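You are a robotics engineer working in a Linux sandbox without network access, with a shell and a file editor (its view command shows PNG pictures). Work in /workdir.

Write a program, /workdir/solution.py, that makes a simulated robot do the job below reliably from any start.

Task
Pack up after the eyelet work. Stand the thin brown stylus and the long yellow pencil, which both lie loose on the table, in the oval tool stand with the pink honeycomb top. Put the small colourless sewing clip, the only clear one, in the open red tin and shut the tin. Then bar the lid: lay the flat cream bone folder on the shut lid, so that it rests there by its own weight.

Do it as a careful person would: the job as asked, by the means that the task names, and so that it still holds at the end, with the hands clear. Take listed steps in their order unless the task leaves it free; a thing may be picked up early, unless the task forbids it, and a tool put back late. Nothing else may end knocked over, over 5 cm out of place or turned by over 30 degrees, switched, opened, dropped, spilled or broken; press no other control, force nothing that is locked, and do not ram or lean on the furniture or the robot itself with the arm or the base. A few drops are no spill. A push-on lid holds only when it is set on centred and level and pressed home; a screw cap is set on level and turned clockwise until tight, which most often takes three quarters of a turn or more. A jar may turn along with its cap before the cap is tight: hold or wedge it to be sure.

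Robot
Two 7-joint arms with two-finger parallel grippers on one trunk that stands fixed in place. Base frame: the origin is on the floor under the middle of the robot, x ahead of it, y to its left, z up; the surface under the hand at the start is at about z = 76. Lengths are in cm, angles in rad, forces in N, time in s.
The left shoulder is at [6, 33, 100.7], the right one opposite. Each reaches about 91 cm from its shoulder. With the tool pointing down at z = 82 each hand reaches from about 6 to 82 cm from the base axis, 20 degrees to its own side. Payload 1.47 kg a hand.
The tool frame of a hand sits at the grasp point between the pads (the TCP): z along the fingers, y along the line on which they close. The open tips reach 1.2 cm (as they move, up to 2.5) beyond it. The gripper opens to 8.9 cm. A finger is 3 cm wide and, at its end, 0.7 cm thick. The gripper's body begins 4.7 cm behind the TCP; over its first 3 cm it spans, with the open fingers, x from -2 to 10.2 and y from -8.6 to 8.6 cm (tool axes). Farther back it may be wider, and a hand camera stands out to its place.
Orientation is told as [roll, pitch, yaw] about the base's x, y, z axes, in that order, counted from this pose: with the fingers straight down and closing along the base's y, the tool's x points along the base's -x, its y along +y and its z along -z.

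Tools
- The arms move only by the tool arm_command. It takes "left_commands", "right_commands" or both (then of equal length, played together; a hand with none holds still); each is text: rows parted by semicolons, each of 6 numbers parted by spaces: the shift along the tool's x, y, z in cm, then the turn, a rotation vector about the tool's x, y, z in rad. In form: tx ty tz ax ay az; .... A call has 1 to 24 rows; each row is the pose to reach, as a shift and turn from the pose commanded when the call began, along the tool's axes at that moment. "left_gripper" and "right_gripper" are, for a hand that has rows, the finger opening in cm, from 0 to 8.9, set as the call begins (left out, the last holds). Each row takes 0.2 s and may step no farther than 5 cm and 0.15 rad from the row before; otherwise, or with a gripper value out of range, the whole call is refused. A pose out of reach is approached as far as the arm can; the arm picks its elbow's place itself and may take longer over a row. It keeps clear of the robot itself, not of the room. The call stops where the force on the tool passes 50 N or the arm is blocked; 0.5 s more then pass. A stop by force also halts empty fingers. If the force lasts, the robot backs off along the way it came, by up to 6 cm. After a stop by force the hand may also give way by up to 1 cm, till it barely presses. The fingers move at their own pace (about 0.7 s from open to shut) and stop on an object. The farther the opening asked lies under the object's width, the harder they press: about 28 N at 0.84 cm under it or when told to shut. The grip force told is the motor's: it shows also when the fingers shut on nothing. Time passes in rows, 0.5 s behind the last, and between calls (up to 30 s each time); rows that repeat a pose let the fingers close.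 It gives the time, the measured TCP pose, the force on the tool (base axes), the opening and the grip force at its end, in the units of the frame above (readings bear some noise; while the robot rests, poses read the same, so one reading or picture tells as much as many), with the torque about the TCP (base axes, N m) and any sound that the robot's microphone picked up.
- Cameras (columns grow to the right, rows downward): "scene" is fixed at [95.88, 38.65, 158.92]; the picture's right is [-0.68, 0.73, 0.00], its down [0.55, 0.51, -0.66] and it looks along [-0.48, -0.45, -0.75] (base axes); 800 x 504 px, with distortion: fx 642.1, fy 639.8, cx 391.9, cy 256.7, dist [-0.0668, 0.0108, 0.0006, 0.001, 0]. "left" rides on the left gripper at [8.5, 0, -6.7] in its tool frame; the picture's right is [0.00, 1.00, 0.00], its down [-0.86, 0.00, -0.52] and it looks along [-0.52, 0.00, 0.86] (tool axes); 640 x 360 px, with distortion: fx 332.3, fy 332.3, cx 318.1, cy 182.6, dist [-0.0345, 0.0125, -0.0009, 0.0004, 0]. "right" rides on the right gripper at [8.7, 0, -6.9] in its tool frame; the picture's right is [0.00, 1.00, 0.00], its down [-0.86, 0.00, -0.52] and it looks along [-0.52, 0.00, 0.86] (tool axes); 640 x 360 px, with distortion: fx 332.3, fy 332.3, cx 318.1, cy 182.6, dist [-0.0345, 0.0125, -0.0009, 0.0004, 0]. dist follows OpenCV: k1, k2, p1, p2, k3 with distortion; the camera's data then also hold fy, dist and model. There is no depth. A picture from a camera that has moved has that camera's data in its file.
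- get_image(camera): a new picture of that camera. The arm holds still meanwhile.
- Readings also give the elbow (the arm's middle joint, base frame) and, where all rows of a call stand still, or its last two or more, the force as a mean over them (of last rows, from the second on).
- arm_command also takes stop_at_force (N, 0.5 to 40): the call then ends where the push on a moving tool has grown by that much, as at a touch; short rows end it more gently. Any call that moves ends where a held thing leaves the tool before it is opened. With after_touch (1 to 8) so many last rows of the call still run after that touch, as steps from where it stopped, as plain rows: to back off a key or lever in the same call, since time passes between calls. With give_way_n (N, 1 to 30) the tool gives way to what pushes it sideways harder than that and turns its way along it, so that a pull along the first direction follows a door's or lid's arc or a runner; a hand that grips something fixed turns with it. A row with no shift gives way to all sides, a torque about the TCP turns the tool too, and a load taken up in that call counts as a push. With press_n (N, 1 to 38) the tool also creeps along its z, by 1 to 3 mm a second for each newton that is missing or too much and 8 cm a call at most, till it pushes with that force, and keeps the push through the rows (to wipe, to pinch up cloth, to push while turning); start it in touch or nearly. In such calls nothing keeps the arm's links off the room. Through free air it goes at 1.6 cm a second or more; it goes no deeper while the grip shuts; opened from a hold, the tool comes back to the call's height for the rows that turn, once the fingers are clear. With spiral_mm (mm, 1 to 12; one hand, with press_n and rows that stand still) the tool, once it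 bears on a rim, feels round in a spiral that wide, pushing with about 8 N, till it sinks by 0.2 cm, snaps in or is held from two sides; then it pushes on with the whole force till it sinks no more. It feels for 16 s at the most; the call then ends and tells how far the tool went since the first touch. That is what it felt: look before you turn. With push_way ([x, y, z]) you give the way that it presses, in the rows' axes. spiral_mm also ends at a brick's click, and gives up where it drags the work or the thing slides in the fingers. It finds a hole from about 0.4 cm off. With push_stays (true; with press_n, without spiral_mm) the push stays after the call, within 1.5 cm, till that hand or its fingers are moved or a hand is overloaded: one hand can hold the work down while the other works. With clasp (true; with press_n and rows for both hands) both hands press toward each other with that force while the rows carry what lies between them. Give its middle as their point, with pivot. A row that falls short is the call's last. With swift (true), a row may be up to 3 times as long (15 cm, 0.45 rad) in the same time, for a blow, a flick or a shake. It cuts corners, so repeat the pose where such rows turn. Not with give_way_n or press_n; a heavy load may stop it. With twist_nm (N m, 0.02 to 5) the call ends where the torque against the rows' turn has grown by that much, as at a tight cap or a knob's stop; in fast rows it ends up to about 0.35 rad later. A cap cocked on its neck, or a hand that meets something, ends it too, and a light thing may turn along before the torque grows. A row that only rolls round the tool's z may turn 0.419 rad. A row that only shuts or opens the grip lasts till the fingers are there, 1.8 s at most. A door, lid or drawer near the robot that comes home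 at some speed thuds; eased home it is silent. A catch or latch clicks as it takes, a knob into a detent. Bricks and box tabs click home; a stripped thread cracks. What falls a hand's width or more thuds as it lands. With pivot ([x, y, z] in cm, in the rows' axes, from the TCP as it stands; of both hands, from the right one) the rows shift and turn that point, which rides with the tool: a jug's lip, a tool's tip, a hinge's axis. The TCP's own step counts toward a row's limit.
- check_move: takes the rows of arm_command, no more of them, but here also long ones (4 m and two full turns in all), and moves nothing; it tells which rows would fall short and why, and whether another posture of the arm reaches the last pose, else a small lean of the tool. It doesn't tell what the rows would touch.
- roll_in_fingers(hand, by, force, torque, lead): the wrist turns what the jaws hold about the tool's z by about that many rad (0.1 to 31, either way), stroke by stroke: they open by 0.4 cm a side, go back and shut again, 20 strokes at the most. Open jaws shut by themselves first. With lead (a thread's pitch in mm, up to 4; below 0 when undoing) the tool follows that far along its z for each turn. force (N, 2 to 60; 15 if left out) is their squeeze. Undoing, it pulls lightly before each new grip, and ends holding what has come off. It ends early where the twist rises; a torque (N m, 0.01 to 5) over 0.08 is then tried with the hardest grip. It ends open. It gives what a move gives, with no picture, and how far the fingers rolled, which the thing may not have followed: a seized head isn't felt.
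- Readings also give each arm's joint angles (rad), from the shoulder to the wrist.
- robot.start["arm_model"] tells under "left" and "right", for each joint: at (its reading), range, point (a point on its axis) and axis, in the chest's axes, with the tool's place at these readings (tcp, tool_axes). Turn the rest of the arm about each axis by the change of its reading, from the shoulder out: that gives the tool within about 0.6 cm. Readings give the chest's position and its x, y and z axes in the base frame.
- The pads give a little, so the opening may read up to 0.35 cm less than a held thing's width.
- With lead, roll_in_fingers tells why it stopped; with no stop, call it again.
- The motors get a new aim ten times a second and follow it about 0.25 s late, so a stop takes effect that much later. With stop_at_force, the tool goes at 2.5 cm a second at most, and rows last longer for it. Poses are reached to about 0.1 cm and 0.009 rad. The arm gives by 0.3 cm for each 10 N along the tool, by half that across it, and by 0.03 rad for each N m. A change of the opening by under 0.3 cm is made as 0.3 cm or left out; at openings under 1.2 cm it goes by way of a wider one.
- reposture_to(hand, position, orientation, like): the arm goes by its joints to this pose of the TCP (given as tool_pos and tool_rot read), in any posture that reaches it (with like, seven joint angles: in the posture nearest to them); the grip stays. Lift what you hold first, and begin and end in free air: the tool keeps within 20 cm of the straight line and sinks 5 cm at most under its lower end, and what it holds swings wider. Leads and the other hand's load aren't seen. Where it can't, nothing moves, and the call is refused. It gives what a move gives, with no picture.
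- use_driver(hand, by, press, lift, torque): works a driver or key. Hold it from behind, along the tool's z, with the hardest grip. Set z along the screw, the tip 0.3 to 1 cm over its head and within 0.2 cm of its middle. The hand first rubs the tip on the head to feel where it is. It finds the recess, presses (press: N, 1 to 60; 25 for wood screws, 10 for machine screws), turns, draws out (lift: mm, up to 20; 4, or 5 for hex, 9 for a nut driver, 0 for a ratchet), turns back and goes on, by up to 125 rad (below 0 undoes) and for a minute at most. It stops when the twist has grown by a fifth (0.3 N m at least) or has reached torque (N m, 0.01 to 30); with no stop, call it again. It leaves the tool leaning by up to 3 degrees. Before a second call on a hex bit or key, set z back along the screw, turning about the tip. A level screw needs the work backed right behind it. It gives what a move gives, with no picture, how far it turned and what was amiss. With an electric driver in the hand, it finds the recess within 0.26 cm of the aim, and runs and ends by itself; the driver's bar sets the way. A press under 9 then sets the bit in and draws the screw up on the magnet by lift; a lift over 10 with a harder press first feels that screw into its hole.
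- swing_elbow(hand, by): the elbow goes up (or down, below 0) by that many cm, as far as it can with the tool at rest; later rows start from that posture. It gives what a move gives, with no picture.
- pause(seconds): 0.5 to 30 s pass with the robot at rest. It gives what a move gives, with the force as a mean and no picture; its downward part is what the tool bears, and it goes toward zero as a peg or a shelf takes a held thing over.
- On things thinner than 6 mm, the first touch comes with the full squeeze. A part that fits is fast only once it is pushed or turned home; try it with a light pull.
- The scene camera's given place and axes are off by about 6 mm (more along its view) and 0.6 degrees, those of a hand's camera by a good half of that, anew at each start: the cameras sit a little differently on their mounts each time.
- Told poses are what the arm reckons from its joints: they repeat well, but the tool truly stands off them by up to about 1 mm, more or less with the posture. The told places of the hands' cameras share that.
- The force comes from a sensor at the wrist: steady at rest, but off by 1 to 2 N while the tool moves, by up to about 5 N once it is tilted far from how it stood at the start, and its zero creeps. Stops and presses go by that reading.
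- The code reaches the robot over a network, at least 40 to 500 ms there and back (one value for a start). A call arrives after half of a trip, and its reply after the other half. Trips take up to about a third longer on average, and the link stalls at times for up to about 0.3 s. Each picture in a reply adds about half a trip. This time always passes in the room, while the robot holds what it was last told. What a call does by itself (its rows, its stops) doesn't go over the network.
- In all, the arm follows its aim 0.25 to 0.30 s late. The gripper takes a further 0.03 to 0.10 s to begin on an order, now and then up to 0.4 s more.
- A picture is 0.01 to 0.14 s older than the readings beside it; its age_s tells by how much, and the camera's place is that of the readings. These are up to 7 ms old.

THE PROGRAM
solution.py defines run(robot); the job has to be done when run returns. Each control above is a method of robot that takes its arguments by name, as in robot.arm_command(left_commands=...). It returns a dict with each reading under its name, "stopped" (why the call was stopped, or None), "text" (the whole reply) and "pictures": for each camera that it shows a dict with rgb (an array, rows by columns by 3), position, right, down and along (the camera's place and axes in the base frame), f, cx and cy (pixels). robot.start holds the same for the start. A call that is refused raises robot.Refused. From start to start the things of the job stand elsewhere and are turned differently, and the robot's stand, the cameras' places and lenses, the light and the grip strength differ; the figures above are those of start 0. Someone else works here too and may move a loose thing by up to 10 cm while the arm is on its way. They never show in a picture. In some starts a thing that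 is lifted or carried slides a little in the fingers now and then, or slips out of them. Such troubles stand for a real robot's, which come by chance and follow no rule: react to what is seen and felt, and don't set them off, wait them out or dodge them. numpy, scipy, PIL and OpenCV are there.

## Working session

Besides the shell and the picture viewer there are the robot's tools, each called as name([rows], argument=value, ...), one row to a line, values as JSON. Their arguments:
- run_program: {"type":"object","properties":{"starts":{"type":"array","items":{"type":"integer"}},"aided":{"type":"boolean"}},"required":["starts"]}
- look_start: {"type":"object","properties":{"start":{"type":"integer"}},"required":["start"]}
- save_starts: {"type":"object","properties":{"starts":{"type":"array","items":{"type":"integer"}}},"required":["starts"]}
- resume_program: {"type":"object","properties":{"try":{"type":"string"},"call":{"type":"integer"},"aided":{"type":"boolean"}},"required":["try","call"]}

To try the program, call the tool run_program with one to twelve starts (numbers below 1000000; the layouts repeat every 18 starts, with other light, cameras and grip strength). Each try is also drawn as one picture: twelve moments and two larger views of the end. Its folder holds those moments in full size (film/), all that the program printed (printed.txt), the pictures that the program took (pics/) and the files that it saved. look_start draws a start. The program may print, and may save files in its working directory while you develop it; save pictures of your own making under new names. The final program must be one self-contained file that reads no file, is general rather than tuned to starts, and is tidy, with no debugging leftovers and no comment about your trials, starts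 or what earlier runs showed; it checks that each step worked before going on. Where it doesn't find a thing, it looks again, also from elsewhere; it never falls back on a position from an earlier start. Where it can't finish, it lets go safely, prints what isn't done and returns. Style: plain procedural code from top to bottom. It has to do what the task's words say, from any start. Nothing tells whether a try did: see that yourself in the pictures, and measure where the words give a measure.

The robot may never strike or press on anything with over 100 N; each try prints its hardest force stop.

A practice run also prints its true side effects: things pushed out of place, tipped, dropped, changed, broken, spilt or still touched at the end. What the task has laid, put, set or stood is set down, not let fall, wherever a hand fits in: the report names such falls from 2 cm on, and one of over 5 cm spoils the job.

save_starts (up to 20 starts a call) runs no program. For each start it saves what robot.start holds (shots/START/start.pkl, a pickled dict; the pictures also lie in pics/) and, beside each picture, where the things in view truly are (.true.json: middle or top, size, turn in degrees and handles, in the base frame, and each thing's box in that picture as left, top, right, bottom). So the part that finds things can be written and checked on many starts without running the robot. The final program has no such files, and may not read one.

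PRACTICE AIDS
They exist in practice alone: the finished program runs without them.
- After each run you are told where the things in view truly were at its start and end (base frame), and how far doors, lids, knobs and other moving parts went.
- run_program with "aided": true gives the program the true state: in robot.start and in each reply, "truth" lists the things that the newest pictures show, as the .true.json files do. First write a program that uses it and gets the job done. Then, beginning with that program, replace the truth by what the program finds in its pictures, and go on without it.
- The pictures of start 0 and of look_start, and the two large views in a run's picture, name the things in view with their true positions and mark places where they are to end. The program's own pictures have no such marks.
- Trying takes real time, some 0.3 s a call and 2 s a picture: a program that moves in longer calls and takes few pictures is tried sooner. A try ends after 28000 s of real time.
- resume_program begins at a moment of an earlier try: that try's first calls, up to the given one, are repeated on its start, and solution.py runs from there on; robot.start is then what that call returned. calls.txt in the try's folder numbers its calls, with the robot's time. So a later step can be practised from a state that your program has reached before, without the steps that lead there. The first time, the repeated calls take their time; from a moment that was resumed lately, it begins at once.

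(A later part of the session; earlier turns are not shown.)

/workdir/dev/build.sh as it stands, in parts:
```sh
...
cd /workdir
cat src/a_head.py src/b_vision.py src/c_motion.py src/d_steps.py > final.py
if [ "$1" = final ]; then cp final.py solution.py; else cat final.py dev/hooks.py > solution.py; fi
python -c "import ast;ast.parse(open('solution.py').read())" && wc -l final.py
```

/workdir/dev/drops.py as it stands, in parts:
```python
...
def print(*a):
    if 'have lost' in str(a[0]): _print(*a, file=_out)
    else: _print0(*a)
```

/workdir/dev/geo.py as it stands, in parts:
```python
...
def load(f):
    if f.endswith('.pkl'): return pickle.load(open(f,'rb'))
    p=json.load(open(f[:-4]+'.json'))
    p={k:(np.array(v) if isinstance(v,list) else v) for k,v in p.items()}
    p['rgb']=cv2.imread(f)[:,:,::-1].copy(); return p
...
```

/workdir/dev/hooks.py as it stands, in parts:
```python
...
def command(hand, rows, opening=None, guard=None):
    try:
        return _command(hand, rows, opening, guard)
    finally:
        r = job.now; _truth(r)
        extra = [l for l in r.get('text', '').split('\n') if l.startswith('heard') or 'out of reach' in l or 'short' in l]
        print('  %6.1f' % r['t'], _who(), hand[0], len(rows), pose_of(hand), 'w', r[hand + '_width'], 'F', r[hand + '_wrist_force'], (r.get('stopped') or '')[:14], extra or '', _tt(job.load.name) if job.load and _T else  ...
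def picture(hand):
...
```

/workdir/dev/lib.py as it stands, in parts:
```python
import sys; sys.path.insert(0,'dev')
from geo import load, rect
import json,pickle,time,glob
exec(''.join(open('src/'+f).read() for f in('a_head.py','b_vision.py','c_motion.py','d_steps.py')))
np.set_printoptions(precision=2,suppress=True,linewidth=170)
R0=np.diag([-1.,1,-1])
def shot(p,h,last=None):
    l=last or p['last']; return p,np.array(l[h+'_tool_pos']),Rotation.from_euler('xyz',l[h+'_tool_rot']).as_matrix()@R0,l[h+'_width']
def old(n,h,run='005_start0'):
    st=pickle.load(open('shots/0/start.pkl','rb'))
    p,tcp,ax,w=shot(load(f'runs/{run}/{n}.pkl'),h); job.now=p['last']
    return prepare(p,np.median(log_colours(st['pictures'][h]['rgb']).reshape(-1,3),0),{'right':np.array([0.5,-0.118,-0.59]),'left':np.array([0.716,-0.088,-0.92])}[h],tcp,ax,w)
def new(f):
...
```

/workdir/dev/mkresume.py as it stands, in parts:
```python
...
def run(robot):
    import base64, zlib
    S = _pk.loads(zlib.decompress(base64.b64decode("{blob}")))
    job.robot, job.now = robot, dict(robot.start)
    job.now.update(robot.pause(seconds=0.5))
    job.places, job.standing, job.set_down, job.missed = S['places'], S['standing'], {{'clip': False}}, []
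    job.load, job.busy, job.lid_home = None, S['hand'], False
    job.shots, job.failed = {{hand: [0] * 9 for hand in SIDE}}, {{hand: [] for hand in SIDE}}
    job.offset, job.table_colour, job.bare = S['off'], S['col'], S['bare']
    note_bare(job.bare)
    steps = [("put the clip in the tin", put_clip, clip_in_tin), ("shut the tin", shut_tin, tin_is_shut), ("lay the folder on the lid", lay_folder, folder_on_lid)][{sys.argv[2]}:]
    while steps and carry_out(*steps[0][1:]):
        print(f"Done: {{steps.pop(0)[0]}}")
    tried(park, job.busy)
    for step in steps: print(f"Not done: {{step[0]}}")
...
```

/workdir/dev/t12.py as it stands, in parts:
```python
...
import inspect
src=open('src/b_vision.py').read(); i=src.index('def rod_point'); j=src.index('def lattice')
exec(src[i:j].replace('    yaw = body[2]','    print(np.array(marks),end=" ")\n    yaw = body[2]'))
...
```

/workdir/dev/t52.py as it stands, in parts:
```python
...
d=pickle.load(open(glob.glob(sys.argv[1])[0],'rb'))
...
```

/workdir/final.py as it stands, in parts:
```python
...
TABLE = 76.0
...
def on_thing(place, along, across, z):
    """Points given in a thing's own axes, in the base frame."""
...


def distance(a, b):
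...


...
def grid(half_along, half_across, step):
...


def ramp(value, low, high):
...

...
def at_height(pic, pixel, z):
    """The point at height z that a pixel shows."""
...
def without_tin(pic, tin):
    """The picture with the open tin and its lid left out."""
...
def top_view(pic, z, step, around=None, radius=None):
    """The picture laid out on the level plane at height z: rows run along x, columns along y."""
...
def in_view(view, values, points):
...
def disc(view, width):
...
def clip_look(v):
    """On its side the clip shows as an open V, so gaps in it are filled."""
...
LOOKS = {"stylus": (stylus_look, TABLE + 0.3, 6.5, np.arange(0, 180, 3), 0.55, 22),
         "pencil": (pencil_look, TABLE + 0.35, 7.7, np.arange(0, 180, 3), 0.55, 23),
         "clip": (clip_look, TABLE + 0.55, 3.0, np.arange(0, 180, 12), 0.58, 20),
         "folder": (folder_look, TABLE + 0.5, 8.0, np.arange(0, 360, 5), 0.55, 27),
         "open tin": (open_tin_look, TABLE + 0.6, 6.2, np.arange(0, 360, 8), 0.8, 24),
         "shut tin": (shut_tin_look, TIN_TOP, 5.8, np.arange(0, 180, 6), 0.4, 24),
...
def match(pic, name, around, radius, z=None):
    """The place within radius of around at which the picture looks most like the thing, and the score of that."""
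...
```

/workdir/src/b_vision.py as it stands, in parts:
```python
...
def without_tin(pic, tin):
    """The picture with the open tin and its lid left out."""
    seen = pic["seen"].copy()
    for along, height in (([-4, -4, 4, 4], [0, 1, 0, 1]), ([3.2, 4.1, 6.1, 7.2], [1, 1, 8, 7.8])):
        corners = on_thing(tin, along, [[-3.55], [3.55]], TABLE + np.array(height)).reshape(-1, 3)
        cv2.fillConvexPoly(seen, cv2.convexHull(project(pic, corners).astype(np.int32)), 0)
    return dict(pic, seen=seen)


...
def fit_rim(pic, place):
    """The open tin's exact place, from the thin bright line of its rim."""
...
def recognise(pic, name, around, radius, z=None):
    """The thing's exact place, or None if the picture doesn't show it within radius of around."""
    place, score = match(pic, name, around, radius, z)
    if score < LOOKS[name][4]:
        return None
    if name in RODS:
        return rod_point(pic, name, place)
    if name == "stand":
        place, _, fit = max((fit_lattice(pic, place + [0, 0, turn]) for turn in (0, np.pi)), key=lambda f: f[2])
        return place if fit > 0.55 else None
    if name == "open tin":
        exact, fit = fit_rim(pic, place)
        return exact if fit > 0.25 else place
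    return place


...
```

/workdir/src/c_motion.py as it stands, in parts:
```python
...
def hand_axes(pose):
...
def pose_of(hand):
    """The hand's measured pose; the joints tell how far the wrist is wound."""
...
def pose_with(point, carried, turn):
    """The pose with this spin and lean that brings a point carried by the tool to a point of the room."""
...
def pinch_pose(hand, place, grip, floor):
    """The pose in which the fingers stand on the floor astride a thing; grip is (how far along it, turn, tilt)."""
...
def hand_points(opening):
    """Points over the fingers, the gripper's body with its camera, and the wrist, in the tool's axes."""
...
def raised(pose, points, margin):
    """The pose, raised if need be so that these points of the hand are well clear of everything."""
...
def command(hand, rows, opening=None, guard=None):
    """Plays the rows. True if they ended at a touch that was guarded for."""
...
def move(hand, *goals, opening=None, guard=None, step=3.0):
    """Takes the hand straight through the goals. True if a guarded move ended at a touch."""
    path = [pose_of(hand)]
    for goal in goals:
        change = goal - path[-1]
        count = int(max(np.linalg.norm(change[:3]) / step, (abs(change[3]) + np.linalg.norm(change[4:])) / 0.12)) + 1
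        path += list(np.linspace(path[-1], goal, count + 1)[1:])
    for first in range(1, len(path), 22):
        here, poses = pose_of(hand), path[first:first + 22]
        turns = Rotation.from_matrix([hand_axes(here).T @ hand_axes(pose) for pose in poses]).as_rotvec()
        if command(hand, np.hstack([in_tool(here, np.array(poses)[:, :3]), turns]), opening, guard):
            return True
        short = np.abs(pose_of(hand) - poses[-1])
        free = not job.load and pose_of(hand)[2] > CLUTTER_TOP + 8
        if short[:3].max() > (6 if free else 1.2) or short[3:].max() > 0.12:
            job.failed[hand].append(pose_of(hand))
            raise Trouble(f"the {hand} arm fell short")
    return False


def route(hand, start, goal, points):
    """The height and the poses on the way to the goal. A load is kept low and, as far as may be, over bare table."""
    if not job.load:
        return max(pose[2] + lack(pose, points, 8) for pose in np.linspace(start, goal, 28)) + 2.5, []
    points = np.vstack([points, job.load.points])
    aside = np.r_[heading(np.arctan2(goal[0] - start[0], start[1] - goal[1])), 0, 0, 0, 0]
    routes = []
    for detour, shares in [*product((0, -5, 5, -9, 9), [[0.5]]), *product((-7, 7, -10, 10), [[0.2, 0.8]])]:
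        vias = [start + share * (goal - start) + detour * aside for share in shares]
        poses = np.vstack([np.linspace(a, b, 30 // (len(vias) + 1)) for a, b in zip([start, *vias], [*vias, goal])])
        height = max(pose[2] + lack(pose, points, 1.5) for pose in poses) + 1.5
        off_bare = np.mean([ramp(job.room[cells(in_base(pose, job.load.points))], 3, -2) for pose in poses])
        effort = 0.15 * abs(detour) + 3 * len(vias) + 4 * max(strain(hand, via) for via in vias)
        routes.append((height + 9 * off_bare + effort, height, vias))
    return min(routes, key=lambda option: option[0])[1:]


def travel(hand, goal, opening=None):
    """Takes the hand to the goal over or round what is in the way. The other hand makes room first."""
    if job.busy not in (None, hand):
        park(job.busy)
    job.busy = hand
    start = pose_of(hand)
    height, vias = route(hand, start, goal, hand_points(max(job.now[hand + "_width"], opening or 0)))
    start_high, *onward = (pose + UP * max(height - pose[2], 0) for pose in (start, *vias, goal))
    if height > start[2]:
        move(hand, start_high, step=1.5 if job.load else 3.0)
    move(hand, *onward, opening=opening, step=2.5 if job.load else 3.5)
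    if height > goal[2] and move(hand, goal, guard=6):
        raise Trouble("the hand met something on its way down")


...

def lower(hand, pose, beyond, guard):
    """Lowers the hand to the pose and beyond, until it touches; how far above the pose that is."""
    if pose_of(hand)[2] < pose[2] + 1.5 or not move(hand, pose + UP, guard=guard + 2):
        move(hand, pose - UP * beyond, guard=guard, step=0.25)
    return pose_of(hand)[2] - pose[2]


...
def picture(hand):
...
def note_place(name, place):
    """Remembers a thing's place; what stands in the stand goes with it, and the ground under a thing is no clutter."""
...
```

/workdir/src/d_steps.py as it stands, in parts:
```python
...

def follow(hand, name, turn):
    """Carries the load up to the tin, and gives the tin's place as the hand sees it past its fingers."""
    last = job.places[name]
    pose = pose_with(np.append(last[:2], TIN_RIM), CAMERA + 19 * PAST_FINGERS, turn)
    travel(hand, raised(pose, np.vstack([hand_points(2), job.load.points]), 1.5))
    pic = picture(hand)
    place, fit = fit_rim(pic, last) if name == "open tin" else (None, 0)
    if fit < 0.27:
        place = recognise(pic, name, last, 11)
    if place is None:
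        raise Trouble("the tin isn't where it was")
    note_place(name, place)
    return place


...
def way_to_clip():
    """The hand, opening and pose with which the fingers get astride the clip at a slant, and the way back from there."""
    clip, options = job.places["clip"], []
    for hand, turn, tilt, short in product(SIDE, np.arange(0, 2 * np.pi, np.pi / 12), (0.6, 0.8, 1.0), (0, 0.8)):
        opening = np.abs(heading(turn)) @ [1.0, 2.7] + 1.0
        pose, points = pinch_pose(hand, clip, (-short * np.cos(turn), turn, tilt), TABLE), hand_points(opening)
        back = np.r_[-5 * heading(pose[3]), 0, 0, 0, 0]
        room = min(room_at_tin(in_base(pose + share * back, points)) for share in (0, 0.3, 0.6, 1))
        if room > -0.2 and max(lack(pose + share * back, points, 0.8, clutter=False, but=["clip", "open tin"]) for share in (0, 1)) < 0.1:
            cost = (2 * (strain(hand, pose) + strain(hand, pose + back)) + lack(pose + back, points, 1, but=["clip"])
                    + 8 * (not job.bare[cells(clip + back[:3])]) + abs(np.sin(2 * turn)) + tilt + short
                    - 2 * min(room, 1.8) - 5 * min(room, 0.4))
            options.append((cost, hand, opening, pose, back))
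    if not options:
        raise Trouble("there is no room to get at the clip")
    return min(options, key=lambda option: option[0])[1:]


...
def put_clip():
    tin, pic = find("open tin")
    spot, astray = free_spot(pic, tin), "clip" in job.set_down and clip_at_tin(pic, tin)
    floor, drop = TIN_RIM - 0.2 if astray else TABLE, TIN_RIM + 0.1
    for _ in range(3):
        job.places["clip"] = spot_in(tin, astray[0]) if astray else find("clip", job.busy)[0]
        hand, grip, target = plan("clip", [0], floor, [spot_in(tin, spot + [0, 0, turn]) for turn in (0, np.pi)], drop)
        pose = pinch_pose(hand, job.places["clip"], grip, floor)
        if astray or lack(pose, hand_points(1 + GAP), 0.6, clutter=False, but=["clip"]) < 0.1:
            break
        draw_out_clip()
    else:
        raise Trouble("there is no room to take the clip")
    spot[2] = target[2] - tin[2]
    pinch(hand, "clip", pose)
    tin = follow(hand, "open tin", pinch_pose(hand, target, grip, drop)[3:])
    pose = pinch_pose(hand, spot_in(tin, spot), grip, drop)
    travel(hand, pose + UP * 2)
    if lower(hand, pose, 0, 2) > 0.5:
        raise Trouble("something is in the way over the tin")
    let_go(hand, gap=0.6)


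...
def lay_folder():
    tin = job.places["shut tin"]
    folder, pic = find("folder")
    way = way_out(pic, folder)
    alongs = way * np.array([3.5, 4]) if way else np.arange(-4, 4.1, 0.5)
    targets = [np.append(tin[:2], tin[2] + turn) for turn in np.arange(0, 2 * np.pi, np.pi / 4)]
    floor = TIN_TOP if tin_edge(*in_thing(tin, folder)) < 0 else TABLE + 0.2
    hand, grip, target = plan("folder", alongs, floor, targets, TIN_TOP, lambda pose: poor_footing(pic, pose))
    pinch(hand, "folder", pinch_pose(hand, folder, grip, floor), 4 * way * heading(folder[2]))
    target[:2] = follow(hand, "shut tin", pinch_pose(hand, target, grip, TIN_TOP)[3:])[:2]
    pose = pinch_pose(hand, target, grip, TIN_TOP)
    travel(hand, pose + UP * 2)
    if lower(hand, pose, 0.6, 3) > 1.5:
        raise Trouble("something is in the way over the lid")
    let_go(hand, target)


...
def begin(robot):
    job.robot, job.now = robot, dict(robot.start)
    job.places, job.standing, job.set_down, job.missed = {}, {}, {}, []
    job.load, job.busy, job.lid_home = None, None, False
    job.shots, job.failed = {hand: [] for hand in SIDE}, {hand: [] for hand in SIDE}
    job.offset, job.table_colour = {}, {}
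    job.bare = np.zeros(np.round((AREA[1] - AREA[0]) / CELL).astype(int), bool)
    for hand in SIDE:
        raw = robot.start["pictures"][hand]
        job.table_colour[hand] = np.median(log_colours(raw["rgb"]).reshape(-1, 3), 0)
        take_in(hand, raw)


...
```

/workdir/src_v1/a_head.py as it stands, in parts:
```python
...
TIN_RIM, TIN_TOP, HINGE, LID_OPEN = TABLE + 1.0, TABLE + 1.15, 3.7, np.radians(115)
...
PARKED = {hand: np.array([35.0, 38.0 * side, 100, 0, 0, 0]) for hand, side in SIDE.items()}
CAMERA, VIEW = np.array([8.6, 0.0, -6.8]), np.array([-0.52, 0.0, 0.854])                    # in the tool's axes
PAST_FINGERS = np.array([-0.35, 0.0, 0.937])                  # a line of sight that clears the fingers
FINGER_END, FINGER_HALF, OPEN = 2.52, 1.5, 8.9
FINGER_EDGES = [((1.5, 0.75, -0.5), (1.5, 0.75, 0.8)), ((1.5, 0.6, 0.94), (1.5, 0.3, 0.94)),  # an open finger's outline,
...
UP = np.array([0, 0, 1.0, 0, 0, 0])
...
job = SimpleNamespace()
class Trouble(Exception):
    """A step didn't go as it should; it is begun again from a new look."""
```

```bash
cd /workdir && cat > dev/t53.py <<'E'
exec(open('dev/lib.py').read())
ims=[]
for n in (41,43,45,46):
    pic=new(glob.glob(f'runs/047_start25/p{n}_*')[0]); d=pic['d']
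    tin=d['places']['open tin']; p=without_tin(pic,tin)
    place,score=match(p,'clip',np.array([49.8,13.1,0]),11)
    view=top_view(p,TABLE+0.55,0.06,place,5.5); a,b=grid(3,3,0.09)
    parts=clip_look(view)
    print(n,round(score,2),[round(float(w*in_view(view,np.float32(c*view['seen']),on_thing(place,a[z(a,b)],b[z(a,b)],0)).mean()),2) for c,z,w in parts])
    ims.append(np.hstack([ramp(view['light'],-0.8,0.8)*(0.5+0.5*view['seen'])]+[parts[i][0]*view['seen'] for i in (0,2,3)]))
h=min(i.shape[1] for i in ims)
cv2.imwrite('/tmp/v.png',np.vstack([i[:,:h] for i in ims])*255)
E
python dev/t53.py; cat dev/t52.py; ls dev/t4[89].py; head -30 dev/t48.py
```

```text
41 0.53 [0.6, 0.4, -0.15, -0.31]
43 0.54 [0.6, 0.4, -0.13, -0.31]
45 0.52 [0.6, 0.4, -0.16, -0.3]
46 0.89 [0.6, 0.4, -0.01, -0.08]
exec(open('dev/lib.py').read())
from multiprocessing import Pool
d=pickle.load(open(glob.glob(sys.argv[1])[0],'rb'))
def one(c):
    job.places,job.standing,job.bare,job.failed,job.missed=dict(d['places']),d['standing'],d['bare'].copy(),{'left':[],'right':[]},[]
    note_bare(job.bare); tin=job.places['open tin']; out=''
    job.places['clip']=np.array(c)
    for _ in range(4):
        hand, grip, target = plan("clip", [0], TABLE, [spot_in(tin, np.array([-1.5,-2.1,turn])) for turn in (0, np.pi)], TIN_RIM+.1)
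        pose = pinch_pose(hand, job.places["clip"], grip, TABLE)
        if lack(pose, hand_points(1 + GAP), 0.6, clutter=False, but=["clip"]) < 0.1: return out+('P' if strain(hand,pose)<2 else 's')
        try: hand,op,pose,back=way_to_clip()
        except Trouble: return out+'X'
        r=min(room_at_tin(in_base(pose + share * back, hand_points(op))) for share in (0, 0.3, 0.6, 1))
        out+='S' if strain(hand,pose)>2 else 'd' if r>0.3 else 't'
        job.places['clip']+=back[:3]
    return out
tin=d['places']['open tin']
xs=[-6.5,-4.2,-2,0,2,4.2,6.5]; ys=[-10,-7.5,-5.8,-4.8,-2,2,5.2,7,9]
cs=[(tin[0]+x,tin[1]+y,w) for y in ys for x in xs for w in (0.2,1.0,1.7)]
ok=lambda c: min(tin_edge(*in_thing(tin,on_thing(np.array(c),a,b,0))) for a in(-1.3,0,1.3) for b in(-.5,.5))>0.1
good=[c for c in cs if ok(c)]
with Pool(2) as p: r=dict(zip(good,p.map(one,good)))
for y in ys: print('%5.1f'%y,' | '.join(' '.join('%-4s'%r.get((tin[0]+x,tin[1]+y,w),'.') for w in (0.2,1.0,1.7)) for x in xs))
dev/t48.py
dev/t49.py
exec(open('dev/lib.py').read())
import os
from multiprocessing import Pool
def one(f):
    pic=new(f); d=pic['d']
    if not d['truth'] or 'eyelet tin' not in pic['T'] or 'open tin' not in d['places']: return
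    t=pic['T']['eyelet tin']
    if np.linalg.norm(np.array(t['centre'][:2])-at_height(pic,(320,180),TABLE)[:2])>4: return
    tin=recognise(pic,'open tin',np.array(t['centre']),2)
    if tin is None: return
    cl=[c for c in d['truth'] if c['name']=='sewing clip']
    cl=min(cl,key=lambda c:distance(np.array(c['centre']),tin)) if cl else None
    ab=in_thing(tin,np.array(cl['centre'])) if cl else (99,99)
    return f,tin,np.array(ab),cl and (cl['centre'][2],cl['yaw'],cl['tilt'])
fs=sorted(glob.glob('runs/0[34]*/p*clip_in_tin-find*.pkl')+glob.glob('runs/0[34]*/p*put_clip-find*.pkl'))
with Pool(os.cpu_count()) as p: r=[x for x in p.map(one,fs) if x]
pickle.dump(r,open('dev/tinpics.pkl','wb')); print(len(fs),len(r),sum(tin_edge(*x[2])<0 for x in r))[ WARN:0@1.775] global loadsave.cpp:1063 imwrite_ Unsupported depth image for selected encoder is fallbacked to CV_8U.
```

View /tmp/v.png

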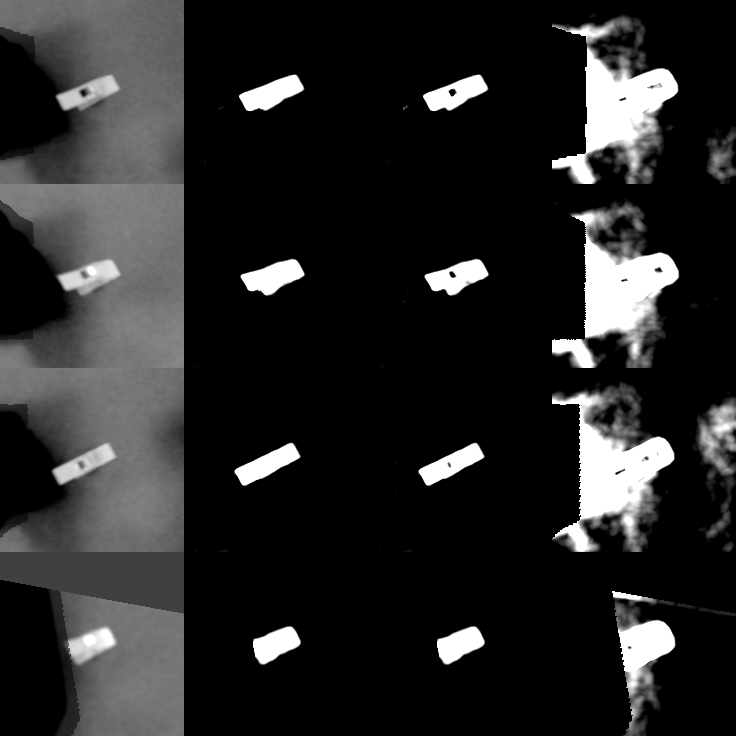

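```bash
cd /workdir && cp -r src src_v2a && cat > dev/t54.py <<'E'
exec(open('dev/lib.py').read())
import os,random
from multiprocessing import Pool
old_look=clip_look
def new_look(v):
    parts=old_look(v)
    soft=cv2.GaussianBlur(v["light"], (0, 0), 0.1 / v["step"])
    parts[3]=(parts[3][0]*ramp(cv2.dilate(soft,disc(v,0.6)),-0.3,-0.05),)+parts[3][1:]
    return parts
def one(f):
    pic=new(f); d=pic['d']
    if not d['truth'] or 'open tin' not in d['places']: return
    p=without_tin(pic,d['places']['open tin'])
    mid=at_height(pic,(320,180),TABLE)
    cl=[np.array(c['centre']) for c in d['truth'] if c['name']=='sewing clip']
    out=[]
    for lk in (old_look,new_look):
        LOOKS['clip']=(lk,)+LOOKS['clip'][1:]
        place,s=match(p,'clip',mid,11)
        out.append((round(s,2),round(min([distance(place,c) for c in cl]+[99]),1),place[:2].round(1)))
    return f,out
fs=sorted(glob.glob('runs/04[1-7]*/p*put_clip-find-close_look*.pkl'))
fs=[f for f in fs if not ('047_start25' in f and int(f.split('/p')[1].split('_')[0])>62)]
random.seed(1); random.shuffle(fs); fs=fs[:420]
with Pool(os.cpu_count()) as p: r=[x for x in p.map(one,fs) if x]
pickle.dump(r,open('/tmp/t54.pkl','wb'))
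for k in (0,1):
    t=np.array([x[1][k][0] for x in r if x[1][k][1]<1]); n=np.array([x[1][k][0] for x in r if x[1][k][1]>=1])
    print(k,len(t),'true',np.sort(t)[:24],'false',len(n),np.sort(n)[-14:])
for f,o in r:
    if (o[1][1]>=1 and o[1][0]>0.5) or (o[1][1]<1 and o[1][0]<0.62): print(f[5:50],o)
E
nproc; time python dev/t54.py
```

```text
2
0 234 true [0.08 0.09 0.47 0.52 0.52 0.52 0.53 0.53 0.53 0.53 0.54 0.54 0.6  0.6  0.61 0.61 0.62 0.62 0.62 0.62 0.62 0.63 0.63 0.63] false 107 [0.4  0.4  0.4  0.4  0.4  0.41 0.41 0.41 0.42 0.42 0.42 0.42 0.44 0.45]
1 233 true [0.08 0.47 0.62 0.65 0.66 0.69 0.71 0.72 0.72 0.72 0.72 0.72 0.72 0.73 0.73 0.73 0.74 0.74 0.76 0.76 0.76 0.76 0.77 0.77] false 108 [0.52 0.52 0.54 0.54 0.55 0.55 0.55 0.56 0.56 0.57 0.57 0.57 0.59 0.59]
047_start30/p24_put_clip-find-close_look-look [(np.float64(0.25), np.float64(21.9), array([39. ,  4.1])), (np.float64(0.59), np.float64(22.0), array([38.9,  4.1]))]
043_start186/p89_put_clip-find-close_look-loo [(np.float64(0.39), np.float64(29.7), array([75.6, -9.9])), (np.float64(0.54), np.float64(29.6), array([75.5, -9.9]))]
043_start186/p107_put_clip-find-close_look-lo [(np.float64(0.4), np.float64(29.7), array([ 75.4, -10.1])), (np.float64(0.57), np.float64(29.6), array([ 75.4, -10.1]))]
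043_start186/p49_put_clip-find-close_look-loo [(np.float64(0.4), np.float64(29.6), array([ 75.5, -10. ])), (np.float64(0.56), np.float64(29.6), array([ 75.5, -10. ]))]
047_start34/p31_put_clip-find-close_look-look [(np.float64(0.08), np.float64(0.5), array([43.2, 19.6])), (np.float64(0.08), np.float64(0.5), array([43.2, 19.6]))]
047_start30/p29_put_clip-find-close_look-look [(np.float64(0.47), np.float64(0.7), array([60.4, 11. ])), (np.float64(0.47), np.float64(0.7), array([60.4, 11. ]))]
043_start186/p120_put_clip-find-close_look-lo [(np.float64(0.4), np.float64(29.7), array([ 75.4, -10.1])), (np.float64(0.55), np.float64(29.7), array([ 75.5, -10.1]))]
043_start186/p128_put_clip-find-close_look-lo [(np.float64(0.4), np.float64(29.7), array([75.6, -9.9])), (np.float64(0.57), np.float64(29.6), array([75.5, -9.9]))]
043_start186/p115_put_clip-find-close_look-lo [(np.float64(0.38), np.float64(29.6), array([75.5, -9.9])), (np.float64(0.55), np.float64(29.7), array([75.5, -9.9]))]
043_start186/p81_put_clip-find-close_look-loo [(np.float64(0.41), np.float64(29.7), array([ 75.4, -10.1])), (np.float64(0.57), np.float64(29.7), array([ 75.4, -10.1]))]
043_start186/p133_put_clip-find-close_look-lo [(np.float64(0.42), np.float64(29.7), array([ 75.4, -10.1])), (np.float64(0.56), np.float64(29.7), array([ 75.4, -10.1]))]
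043_start186/p76_put_clip-find-close_look-loo [(np.float64(0.39), np.float64(29.7), array([ 75.6, -10. ])), (np.float64(0.54), np.float64(29.7), array([ 75.6, -10. ]))]
043_start186/p102_put_clip-find-close_look-lo [(np.float64(0.38), np.float64(29.6), array([75.5, -9.9])), (np.float64(0.55), np.float64(29.6), array([75.5, -9.9]))]
043_start186/p63_put_clip-find-close_look-loo [(np.float64(0.42), np.float64(29.7), array([ 75.4, -10.1])), (np.float64(0.52), np.float64(29.7), array([ 75.4, -10.1]))]
043_start186/p41_put_clip-find-close_look-loo [(np.float64(0.42), np.float64(29.7), array([ 75.4, -10.1])), (np.float64(0.51), np.float64(29.7), array([ 75.4, -10.1]))]
047_start29/p35_put_clip-find-close_look-look [(np.float64(0.45), np.float64(37.7), array([ 75.2, -10. ])), (np.float64(0.52), np.float64(29.7), array([65.8, -8. ]))]
043_start186/p68_put_clip-find-close_look-loo [(np.float64(0.42), np.float64(15.5), array([75.5, -9.8])), (np.float64(0.59), np.float64(15.4), array([75.5, -9.8]))]
043_start186/p94_put_clip-find-close_look-loo [(np.float64(0.41), np.float64(29.6), array([ 75.4, -10.1])), (np.float64(0.51), np.float64(29.6), array([ 75.4, -10.1]))]
real	1m27.734s
user	2m47.904s
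sys	0m1.831s
```

```bash
cd /workdir && python - <<'E'
import re
def sub(f,a,b):
    s=open(f).read(); assert s.count(a)==1,(f,a,s.count(a)); open(f,'w').write(s.replace(a,b))
V,M,D='src/b_vision.py','src/c_motion.py','src/d_steps.py'
sub(V,"    return dict(pic, seen=seen)\n","    return dict(pic, seen=seen, tin=tin)\n")
sub(V,'''    place, score = match(pic, name, around, radius, z)
    if score < LOOKS[name][4]:
''','''    place, score = match(pic, name, around, radius, z)
    shaded = "tin" in pic and distance(place, pic["tin"]) < 10       # the lid's shadow lowers the score
    if score + 0.15 * shaded < LOOKS[name][4]:
''')
sub(D,'''def follow(hand, name, turn):
    """Carries the load up to the tin, and gives the tin's place as the hand sees it past its fingers."""
    last = job.places[name]
    pose = pose_with(np.append(last[:2], TIN_RIM), CAMERA + 19 * PAST_FINGERS, turn)
    travel(hand, raised(pose, np.vstack([hand_points(2), job.load.points]), 1.5))
    pic = picture(hand)
    place, fit = fit_rim(pic, last) if name == "open tin" else (None, 0)
    if fit < 0.27:
        place = recognise(pic, name, last, 11)
    if place is None:
        raise Trouble("the tin isn't where it was")
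    note_place(name, place)
    return place
''','''def follow(hand, name, pose):
    """Carries the load to over this pose at the tin, and gives the tin's place as the hand sees it past its fingers."""
    last = job.places[name]
    for height in (2.5, 9):
        travel(hand, pose + UP * height)
        pic = picture(hand)
        place, fit = fit_rim(pic, last) if name == "open tin" else (None, 0)
        if fit < 0.27:
            place = recognise(pic, name, last, 11)
        if place is not None:
            note_place(name, place)
            return place
    raise Trouble("the tin isn't where it was")
''')
sub(D,'pinch_pose(hand, target, grip, drop)[3:])','pinch_pose(hand, target, grip, drop))')
sub(D,'pinch_pose(hand, target, grip, TIN_TOP)[3:])[:2]','pinch_pose(hand, target, grip, TIN_TOP))[:2]')
sub(D,"+ abs(np.sin(2 * turn)) + tilt","+ 5 * np.sin(2 * turn) ** 2 + tilt")
sub('src/a_head.py','''PAST_FINGERS = np.array([-0.35, 0.0, 0.937])                  # a line of sight that clears the fingers
''','')
sub(M,'''def lower(hand, pose, beyond, guard):''','''def unwind(hand):
    """Takes an arm that has run into the end of a joint back to the posture in which it began."""
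    move(hand, pose_of(hand) * [1, 1, 0, 1, 1, 1] + UP * (TABLE + 28))
    start = job.robot.start
    try:
        job.now.update(job.robot.reposture_to(hand=hand, position=list(PARKED[hand][:3] + [0, 0, 8]), orientation=[0, 0, 0],
                                              like=list(start[hand + "_joint angles"])))
    except job.robot.Refused as refusal:
        raise Trouble(f"a move was refused: {refusal}")


def lower(hand, pose, beyond, guard):''')
E
grep -n PAST_FINGERS src/*.py; grep -n "joint" runs/047_start30/log.txt | cut -c1-100,150-420 | head -5;  sed -n 144,150p runs/047_start30/calls.txt
```

```text
255:   332.9 put_clip/pinch/travel/move/command l 20 [58.82 11.62 90.13  0.31  0.29 -0.11] w 2.24 F roached as far as the arm can: row 9 (row 9: joint 7 at its end (1 is at the shoulder); short by 0.2 cm and 0.122 rad)'] 
313:   388.7 put_clip/find/close_look/travel/move/command l 15 [46.87 26.26 94.85  0.73  0.   -0.07]ach, approached as far as the arm can: row 8 (row 8: joint 6, 7 at its end (1 is at the shoulder); short by 2.5 cm and 0.105 rad)'] 
330:   401.2 put_clip/find/close_look/travel/move/command l 22 [58.01  6.2  90.59  0.26  0.3  -0.24]each, approached as far as the arm can: row 9 (row 9: joint 7 at its end (1 is at the shoulder); short by 0.4 cm and 0.07 rad)'] 
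351:   423.1 put_clip/find/close_look/travel/move/command l 15 [46.85 26.28 94.73  0.74  0.   -0.07]each, approached as far as the arm can: row 8 (row 8: joint 6, 7 at its end (1 is at the shoulder); short by 2.5 cm and 0.105 rad)'] 
368:   435.6 put_clip/find/close_look/travel/move/command l 22 [57.96  6.21 90.66  0.26  0.3  -0.24]each, approached as far as the arm can: row 9 (row 9: joint 7 at its end (1 is at the shoulder); short by 0.3 cm and 0.07 rad)'] 
144 320.2 s arm_command
145 324.6 s arm_command
146 327.0 s arm_command
147 327.2 s get_image
148 329.5 s arm_command
149 332.9 s arm_command
150 333.8 s arm_command
```

```bash
cd /workdir && python - <<'E'
def sub(f,a,b):
    s=open(f).read(); assert s.count(a)==1,(f,a,s.count(a)); open(f,'w').write(s.replace(a,b))
V,M,D='src/b_vision.py','src/c_motion.py','src/d_steps.py'
s=open(M).read(); i=s.index('def unwind(hand)'); j=s.index('def lower(hand'); open(M,'w').write(s[:i]+s[j:])
sub(M,'''def route(hand, start, goal, points):''','''def unwind(hand):
    """Raises an arm that has fallen short, and takes it back to the posture in which it began."""
    job.wound.remove(hand)
    pose = pose_of(hand)
    rises = np.linspace(0, max(TABLE + 28 - pose[2], 0), 10)
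    command(hand, np.outer(rises, np.r_[hand_axes(pose)[2], 0, 0, 0]))
    try:
        job.now.update(job.robot.reposture_to(hand=hand, position=(PARKED[hand] + UP * 6)[:3].tolist(), orientation=[0, 0, 0],
                                              like=list(job.robot.start[hand + "_joint angles"])))
    except job.robot.Refused as refusal:
        print(f"The {hand} arm keeps its posture: {refusal}")


def route(hand, start, goal, points):''')
sub(M,'''            job.failed[hand].append(pose_of(hand))
''','''            job.failed[hand].append(pose_of(hand))
            job.wound.add(hand)
''')
sub(M,'''    job.busy = hand
    start = pose_of(hand)
''','''    job.busy = hand
    if hand in job.wound and not job.load:
        unwind(hand)
    start = pose_of(hand)
''')
sub(D,"job.load, job.busy, job.lid_home = None, None, False","job.load, job.busy, job.wound, job.lid_home = None, None, set(), False")
sub('dev/mkresume.py',"job.load, job.busy, job.lid_home = None, S['hand'], False","job.load, job.busy, job.lid_home, job.wound = None, S['hand'], False, set(); robot.start['left_joint angles'], robot.start['right_joint angles'] = [0.84, -0.51, -0.452, 2.22, -0.218, 1.391, -2.665], [0.841, -0.278, -0.175, 2.0, -0.049, 1.415, -2.461]")
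sub('dev/hooks.py',"extra or '', _tt","extra or '', np.round(r[hand + '_joint angles'], 1) if extra else '', _tt")
E
dev/build.sh && python dev/mkresume.py 'runs/047_start30/p27_*' 0 >> solution.py
```

```text
1291 final.py
```

resume_program(try="047_start30", call=147, aided=true)

```text
start 30: the program ran to its end; ended at 486 s after 74 calls; force stops 0; side effects: none; picture: runs/048_start30/film.png
truly, at the start (base frame, cm): pencil middle [47.5, -31.8, 76.4], turned -90.0 degrees; tool stand middle [65.0, -18.0, 77.7], turned -90.0 degrees; embossing stylus middle [46.0, -10.9, 76.3], turned -90.0 degrees; sewing clip middle [61.0, 12.0, 76.3], turned -90.0 degrees; eyelet tin middle [60.0, 0.0, 76.5], turned -90.0 degrees; tin lid middle [60.0, 5.4, 80.4], turned to 115.0 degrees (shut 0.0, open 115.0); bone folder middle [83.6, -26.1, 76.5], turned -174.0 degrees; clip jaw middle [61.0, 11.8, 76.6], turned to -0.0 degrees (shut 0.0, open 32.0); eyelet middle [58.8, 0.0, 76.3], turned -53.0 degrees; eyelet middle [60.0, 2.2, 76.3], turned -53.0 degrees; eyelet middle [60.9, 1.1, 76.3], turned -53.0 degrees; eyelet middle [60.7, -1.1, 76.3], turned -53.0 degrees; eyelet middle [60.3, -2.2, 76.3], turned -53.0 degrees
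truly, at the end (base frame, cm): pencil middle [65.0, -21.1, 83.9], turned 158.0 degrees; tool stand middle [65.0, -18.0, 77.7], turned -90.0 degrees; embossing stylus middle [65.5, -15.4, 82.8], turned 178.0 degrees; eyelet tin middle [59.9, -0.2, 76.5], turned -90.0 degrees; tin lid middle [59.9, -0.2, 77.2], turned to 1.0 degrees (shut 0.0, open 115.0); bone folder middle [60.0, -0.1, 77.6], turned -180.0 degrees
truly, parts that move: tin lid turns from 0 (shut) to 115 (open) degrees: 115 at the start, -0 to 115 on the way, 1 at the end; clip jaw turns from 0 (shut) to 32 (open) degrees: -0 at the start, -0 to 2 on the way, -0 at the end; tag end turns from 0 (shut) to 80 (open) degrees: 0 at the start, 0 to 0 on the way, -0 at the end; clip jaw turns from 0 (shut) to 32 (open) degrees: -0 at the start, -0 to -0 on the way, -0 at the end; clip jaw turns from 0 (shut) to 32 (open) degrees: 2 at the start, 2 to 2 on the way, 2 at the end; clip jaw turns from 0 (shut) to 32 (open) degrees: -0 at the start, -0 to -0 on the way, -0 at the end; clip jaw turns from 0 (shut) to 32 (open) degrees: -0 at the start, -0 to -0 on the way, -0 at the end; tag end turns from 0 (shut) to 80 (open) degrees: 0 at the start, 0 to 0 on the way, 0 at the end
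Trouble: the left arm fell short
```

```bash
cd /workdir && cut -c1-230 runs/048_start30/log.txt | sed -e 's/left hand out of reach, approached as far as the arm can//' | head -90; grep -A3 "fell short" runs/048_start30/log.txt | head -3; grep -B1 "fell short" runs/048_start30/log.txt | cut -c150-600
```

```text
   329.4 put_clip/find/close_look/look/travel/park/travel/move l 1 [57.71 12.27 89.33 -0.38  0.47 -0.19] w 8.88 F [-0.7, -0.7, -0.6]    
   332.3 put_clip/find/close_look/look/travel/park/travel/move l 11 [ 34.94  37.78 100.21   0.01  -0.    -0.  ] w 8.88 F [-0.2, -0.3, 0.6]    
   335.8 put_clip/find/close_look/look/travel/move r 13 [56.51 -2.22 90.2   0.55  0.48  0.3 ] w 8.88 F [-0.3, 0.6, -0.1]    
   336.7 put_clip/find/close_look/look/travel/move r 1 [56.49 -2.29 89.59  0.55  0.48  0.29] w 8.88 F [-0.3, 0.4, 0.1]    
  PIC p01_put_clip-find-close_look-look offset [0.24 0.06 0.11] real 330
     match ('open tin', array([59.92, -0.15,  1.57]), 1.23)
     fit_rim (array([59.86, -0.17,  1.57]), 0.12)
     recognise ('open tin', array([59.92, -0.15,  1.57]), ([60.0, 0.0, 76.5], -90.0, 0))
     free_spot [-1.52 -2.08  0.  ]
     clip_at_tin (None, ([60.6, 10.4, 76.5], 83.0, 167))
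   338.9 put_clip/find/close_look/look/travel/move r 1 [56.49 -2.31 90.22  0.55  0.48  0.29] w 8.88 F [0.0, 0.4, -0.2]    
   340.3 put_clip/find/close_look/look/travel/move r 3 [56.6   7.77 90.06  0.67  0.52  0.41] w 8.88 F [0.0, 0.6, -0.4]    
   341.4 put_clip/find/close_look/look/travel/move r 1 [56.69  7.69 89.26  0.68  0.51  0.42] w 8.88 F [-0.1, 0.7, 0.0]    
  PIC p02_put_clip-find-close_look-look offset [0.24 0.06 0.11] real 336
     match ('clip', array([60.52, 10.33,  1.44]), 0.91)
     recognise ('clip', array([60.52, 10.33,  1.44]), ([60.6, 10.4, 76.5], 83.0, 167))
     plan ('right', (0, 0, 0.15), array([62.  , -1.67,  1.57]))
   342.9 put_clip/pinch/travel/move r 1 [56.67  7.64 89.78  0.68  0.51  0.42] w 8.88 F [-0.4, 0.5, -0.2]    
   346.1 put_clip/pinch/travel/move r 12 [60.58 10.62 89.82  1.44  0.02  0.15] w 2.24 F [-0.2, 0.4, 0.1]    
   349.6 put_clip/pinch/travel/move r 3 [60.61 10.62 82.63  1.44  0.02  0.15] w 2.24 F [-0.2, 0.6, 0.2]    
   351.5 put_clip/pinch/lower/move r 1 [60.56 10.56 79.74  1.45  0.01  0.15] w 2.24 F [0.0, 0.5, 0.3]    
   353.4 put_clip/pinch/lower/move r 7 [60.56 10.68 78.68  1.44  0.02  0.15] w 2.24 F [-0.4, 0.6, 0.4] stopped in row   
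     lower -0.04
   355.5 put_clip/pinch/move r 6 [60.53 10.66 80.24  1.44  0.02  0.15] w 1.0 F [-0.1, 0.4, 0.1]    ([60.5, 10.5, 78.0], 83.0, 167)
   357.7 put_clip/follow/travel/move r 6 [60.51 10.63 88.11  1.44  0.02  0.15] w 1.0 F [-0.4, 0.4, 0.3]    ([60.4, 10.4, 85.9], 83.0, 167)
   359.7 put_clip/follow/travel/move r 6 [62.01 -1.32 88.02  1.57  0.    0.15] w 1.0 F [-0.1, 0.6, 0.2]    ([62.0, -1.5, 85.8], 90.0, 167)
   362.7 put_clip/follow/travel/move r 2 [61.92 -1.44 82.33  1.57  0.    0.16] w 1.0 F [-0.2, 0.8, 0.4]    ([61.9, -1.6, 80.1], 90.0, 167)
  PIC p03_put_clip-follow offset [0.24 0.06 0.11] real 369
     fit_rim (array([59.88, -0.25,  1.56]), 0.32)
   364.7 put_clip/travel/move r 2 [61.95 -1.38 81.83  1.55 -0.    0.15] w 1.0 F [-0.1, 0.6, 0.0]    ([61.9, -1.6, 79.6], 89.0, 167)
   365.8 put_clip/lower/move r 1 [62.02 -1.66 80.81  1.56  0.01  0.15] w 1.0 F [-0.2, 0.4, 0.3]    ([62.0, -1.8, 78.6], 89.0, 167)
   367.5 put_clip/lower/move r 5 [61.96 -1.44 79.86  1.56 -0.01  0.14] w 1.0 F [-0.1, 0.7, 0.0]    ([61.9, -1.6, 77.6], 90.0, 167)
     lower 0.04
  MOVED sewing clip [61.9, -1.6, 77.6] 90.0 -> [61.7, -1.6, 76.6] 89.0 167
   368.6 put_clip/let_go/set_opening r 1 [61.96 -1.33 79.85  1.56 -0.01  0.15] w 1.64 F [-0.1, 0.7, 0.1]    
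   370.4 clip_in_tin/find/close_look/look/travel/move r 5 [61.87 -1.38 92.39  1.56 -0.    0.15] w 1.64 F [0.0, 0.6, 0.0]    
   373.9 clip_in_tin/find/close_look/look/travel/move r 13 [56.45 -2.31 92.45  0.55  0.48  0.29] w 8.88 F [-0.3, 0.6, -0.3]    
   375.7 clip_in_tin/find/close_look/look/travel/move r 1 [56.44 -2.37 89.56  0.55  0.48  0.29] w 8.88 F [-0.3, 0.7, -0.2]    
  PIC p04_clip_in_tin-find-close_look-look offset [0.24 0.06 0.11] real 388
     match ('open tin', array([59.94, -0.12,  1.57]), 1.11)
     fit_rim (array([59.89, -0.14,  1.57]), 0.11)
     recognise ('open tin', array([59.94, -0.12,  1.57]), ([60.0, 0.0, 76.5], -90.0, 0))
     clip_at_tin ((array([-2.8 , -1.68,  0.  ]), np.False_), ([61.7, -1.6, 76.6], 89.0, 167))
   377.8 put_clip/find/close_look/look/travel/move r 1 [56.44 -2.37 90.22  0.55  0.48  0.29] w 8.88 F [-0.3, 0.5, -0.4]    
   378.7 put_clip/find/close_look/look/travel/move r 1 [56.43 -2.23 90.24  0.55  0.48  0.29] w 8.88 F [0.0, 0.7, -0.2]    
   379.7 put_clip/find/close_look/look/travel/move r 1 [56.55 -2.23 89.57  0.55  0.48  0.29] w 8.88 F [-0.2, 0.5, -0.5]    
  PIC p05_put_clip-find-close_look-look offset [0.24 0.06 0.11] real 395
     match ('open tin', array([59.95, -0.1 ,  1.57]), 1.18)
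     fit_rim (array([59.89, -0.12,  1.57]), 0.13)
     recognise ('open tin', array([59.95, -0.1 ,  1.57]), ([60.0, 0.0, 76.5], -90.0, 0))
     free_spot [-1.52 -2.08  0.  ]
     clip_at_tin ((array([-1.76, -1.68,  0.  ]), np.True_), ([61.7, -1.6, 76.6], 89.0, 167))
     plan ('left', (0, 3.141592653589793, 0), array([62.03, -1.63,  1.57]))
   381.9 put_clip/pinch/travel/park/travel/move r 1 [56.53 -2.23 90.25  0.55  0.48  0.29] w 8.88 F [-0.4, 0.2, -0.1]    
   385.4 put_clip/pinch/travel/park/travel/move r 13 [ 35.05 -38.09  99.93  -0.     0.     0.01] w 8.88 F [-0.2, 0.8, 0.1]    
   388.5 put_clip/pinch/travel/move l 15 [55.27  7.41 91.72 -1.21  0.    0.  ] w 2.27 F [0.0, -0.4, 0.6]  [': row 12 (row 12: joint 6 at its end (1 is at the shoulder); short
Trouble: the left arm fell short
   389.8 clip_in_tin/find/close_look/look/travel/unwind l 10 [55.08  7.55 93.1  -1.2   0.01 -0.  ] w 2.27 F [-0.1, -0.2, 0.4]  [': row 3 (row 3: joint 6 at its end (1 is at t
   402.9 clip_in_tin/find/close_look/look/travel/move l 22 [52.54  8.7  92.96 -1.03  0.39 -0.24] w 8.84 F [0.2, -0.6, -0.5]    
   404.6 clip_in_tin/find/close_look/look/travel/move l 5 [56.43  2.06 90.2  -0.55  0.48 -0.29] w 8.84 F [0.0, -0.6, -0.4]    
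   405.5 clip_in_tin/find/close_look/look/travel/move l 1 [56.53  2.06 89.64 -0.55  0.48 -0.29] w 8.84 F [0.3, -0.4, -0.4]    
  PIC p06_clip_in_tin-find-close_look-look offset [-0.32 -0.3   0.07] real 430
     match ('open tin', array([60.08,  0.07,  1.57]), 1.24)
     fit_rim (array([60.06,  0.01,  1.57]), 0.54)
     recognise ('open tin', array([60.06,  0.01,  1.57]), ([60.0, 0.0, 76.5], -90.0, 0))
     clip_at_tin ((array([-1.68, -1.76,  0.  ]), np.True_), ([61.7, -1.6, 76.6], 89.0, 167))
Done: put the clip in the tin
   408.0 shut_tin/find/close_look/look/travel/move l 1 [56.51  2.09 89.58 -0.55  0.49 -0.3 ] w 8.84 F [0.0, -0.9, -1.0]    
  PIC p07_shut_tin-find-close_look-look offset [-0.32 -0.3   0.07] real 435
     match ('open tin', array([60.08,  0.06,  1.57]), 1.18)
     fit_rim (array([60.06,  0.  ,  1.57]), 0.54)
     recognise ('open tin', array([60.06,  0.  ,  1.57]), ([60.0, 0.0, 76.5], -90.0, 0))
   411.7 shut_tin/travel/move l 9 [60.4   9.63 89.58  0.    0.15  0.  ] w 0.0 F [-0.4, -0.1, 0.1]    
   412.7 shut_tin/travel/move l 1 [60.33  9.68 89.    0.    0.14  0.  ] w 0.0 F [-0.4, -0.3, 0.4]    
   417.8 shut_tin/move l 22 [60.34  3.76 85.81  0.    0.15 -0.  ] w 0.0 F [-0.1, -0.1, 0.4]    
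   422.1 shut_tin/move l 18 [60.37 -1.88 81.69 -0.01  0.15  0.  ] w 0.0 F [-0.1, -0.2, 0.6]    
   425.6 shut_tin/move l 14 [60.56 -2.28 79.84  0.    0.15  0.  ] w 0.0 F [-3.2, 2.2, 10.8]  ['heard: click'] [ 0.8  0.7 -0.3  1.6  0.2  0.8  0.5] 
   427.7 tin_is_shut/look/travel/move l 6 [60.46 -2.22 94.77  0.    0.15  0.  ] w 0.0 F [-0.2, -0.3, 0.5]    
   430.2 tin_is_shut/look/travel/move l 9 [56.58  2.08 95.43 -0.55  0.48 -0.29] w 8.88 F [0.1, -0.7, -0.3]    
   433.3 tin_is_shut/look/travel/move l 2 [56.54  2.11 89.61 -0.55  0.48 -0.29] w 8.88 F [0.2, -0.8, -0.3]    
  PIC p08_tin_is_shut-look offset [-0.32 -0.3   0.07] real 476
     match ('open tin', array([60.04,  0.34,  4.7 ]), 0.39)
     recognise ('open tin', None, ([59.9, -0.2, 76.5], -90.0, 0))
     match ('shut tin', array([60.  , -0.07,  1.57]), 0.86)
     recognise ('shut tin', array([60.  , -0.07,  1.57]), ([59.9, -0.2, 76.5], -90.0, 0))
Done: shut the tin
   437.9 lay_folder/find/close_look/look/travel/park/travel/move l 13 [34.92 38.01 99.94  0.01  0.   -0.  ] w 8.88 F [-0.3, -0.4, 0.5]    
   441.4 lay_folder/find/close_look/look/travel/move r 13 [ 76.   -26.98  98.11   0.09   0.76   0.06] w 8.88 F [0.1, 0.3, 0.0]    
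   444.8 lay_folder/find/close_look/look/travel/move r 3 [ 76.03 -26.99  91.52   0.09   0.76   0.06] w 8.88 F [-0.3, 0.8, -0.2]    
  PIC p09_lay_folder-find-close_look-look offset [0.24 0.06 0.11] real 491
Trouble: the left arm fell short
   389.8 clip_in_tin/find/close_look/look/travel/unwind l 10 [55.08  7.55 93.1  -1.2   0.01 -0.  ] w 2.27 F [-0.1, -0.2, 0.4]  ['left hand out of reach, approached as far as the arm can: row 3 (row 3: joint 6 at its end (1 is at the shoulder); short by 1.4 cm and 0.0 rad)'] [ 0.6  1.2 -1.   0.5 -2.3 -1.7  2.2] 
   402.9 clip_in_tin/find/close_look/look/travel/move l 22 [52.54  8.7  92.96 -1.03  0.39 -0.24] w 8.84 F [0.2, -0.6, -0.5]    
 as the arm can: row 12 (row 12: joint 6 at its end (1 is at the shoulder); short by 1.7 cm and 0.052 rad)'] [ 0.6  1.2 -1.   0.5 -2.3 -1.7  2.2] 
```

```bash
cd /workdir && python - <<'E'
import glob,pickle,cv2,numpy as np
fs=sorted(glob.glob('runs/048_start30/p*follow*'))
ims=[]
for f in fs:
    d=pickle.load(open(f,'rb')); im=cv2.imdecode(d['raw']['rgb'],1)[...,::-1].copy()
    cv2.putText(im,f.split('/')[-1][:30],(5,15),0,0.5,(0,255,255),1); ims.append(im)
cv2.imwrite('/tmp/v.png',np.hstack(ims))
E
```

```text
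(no output)
```

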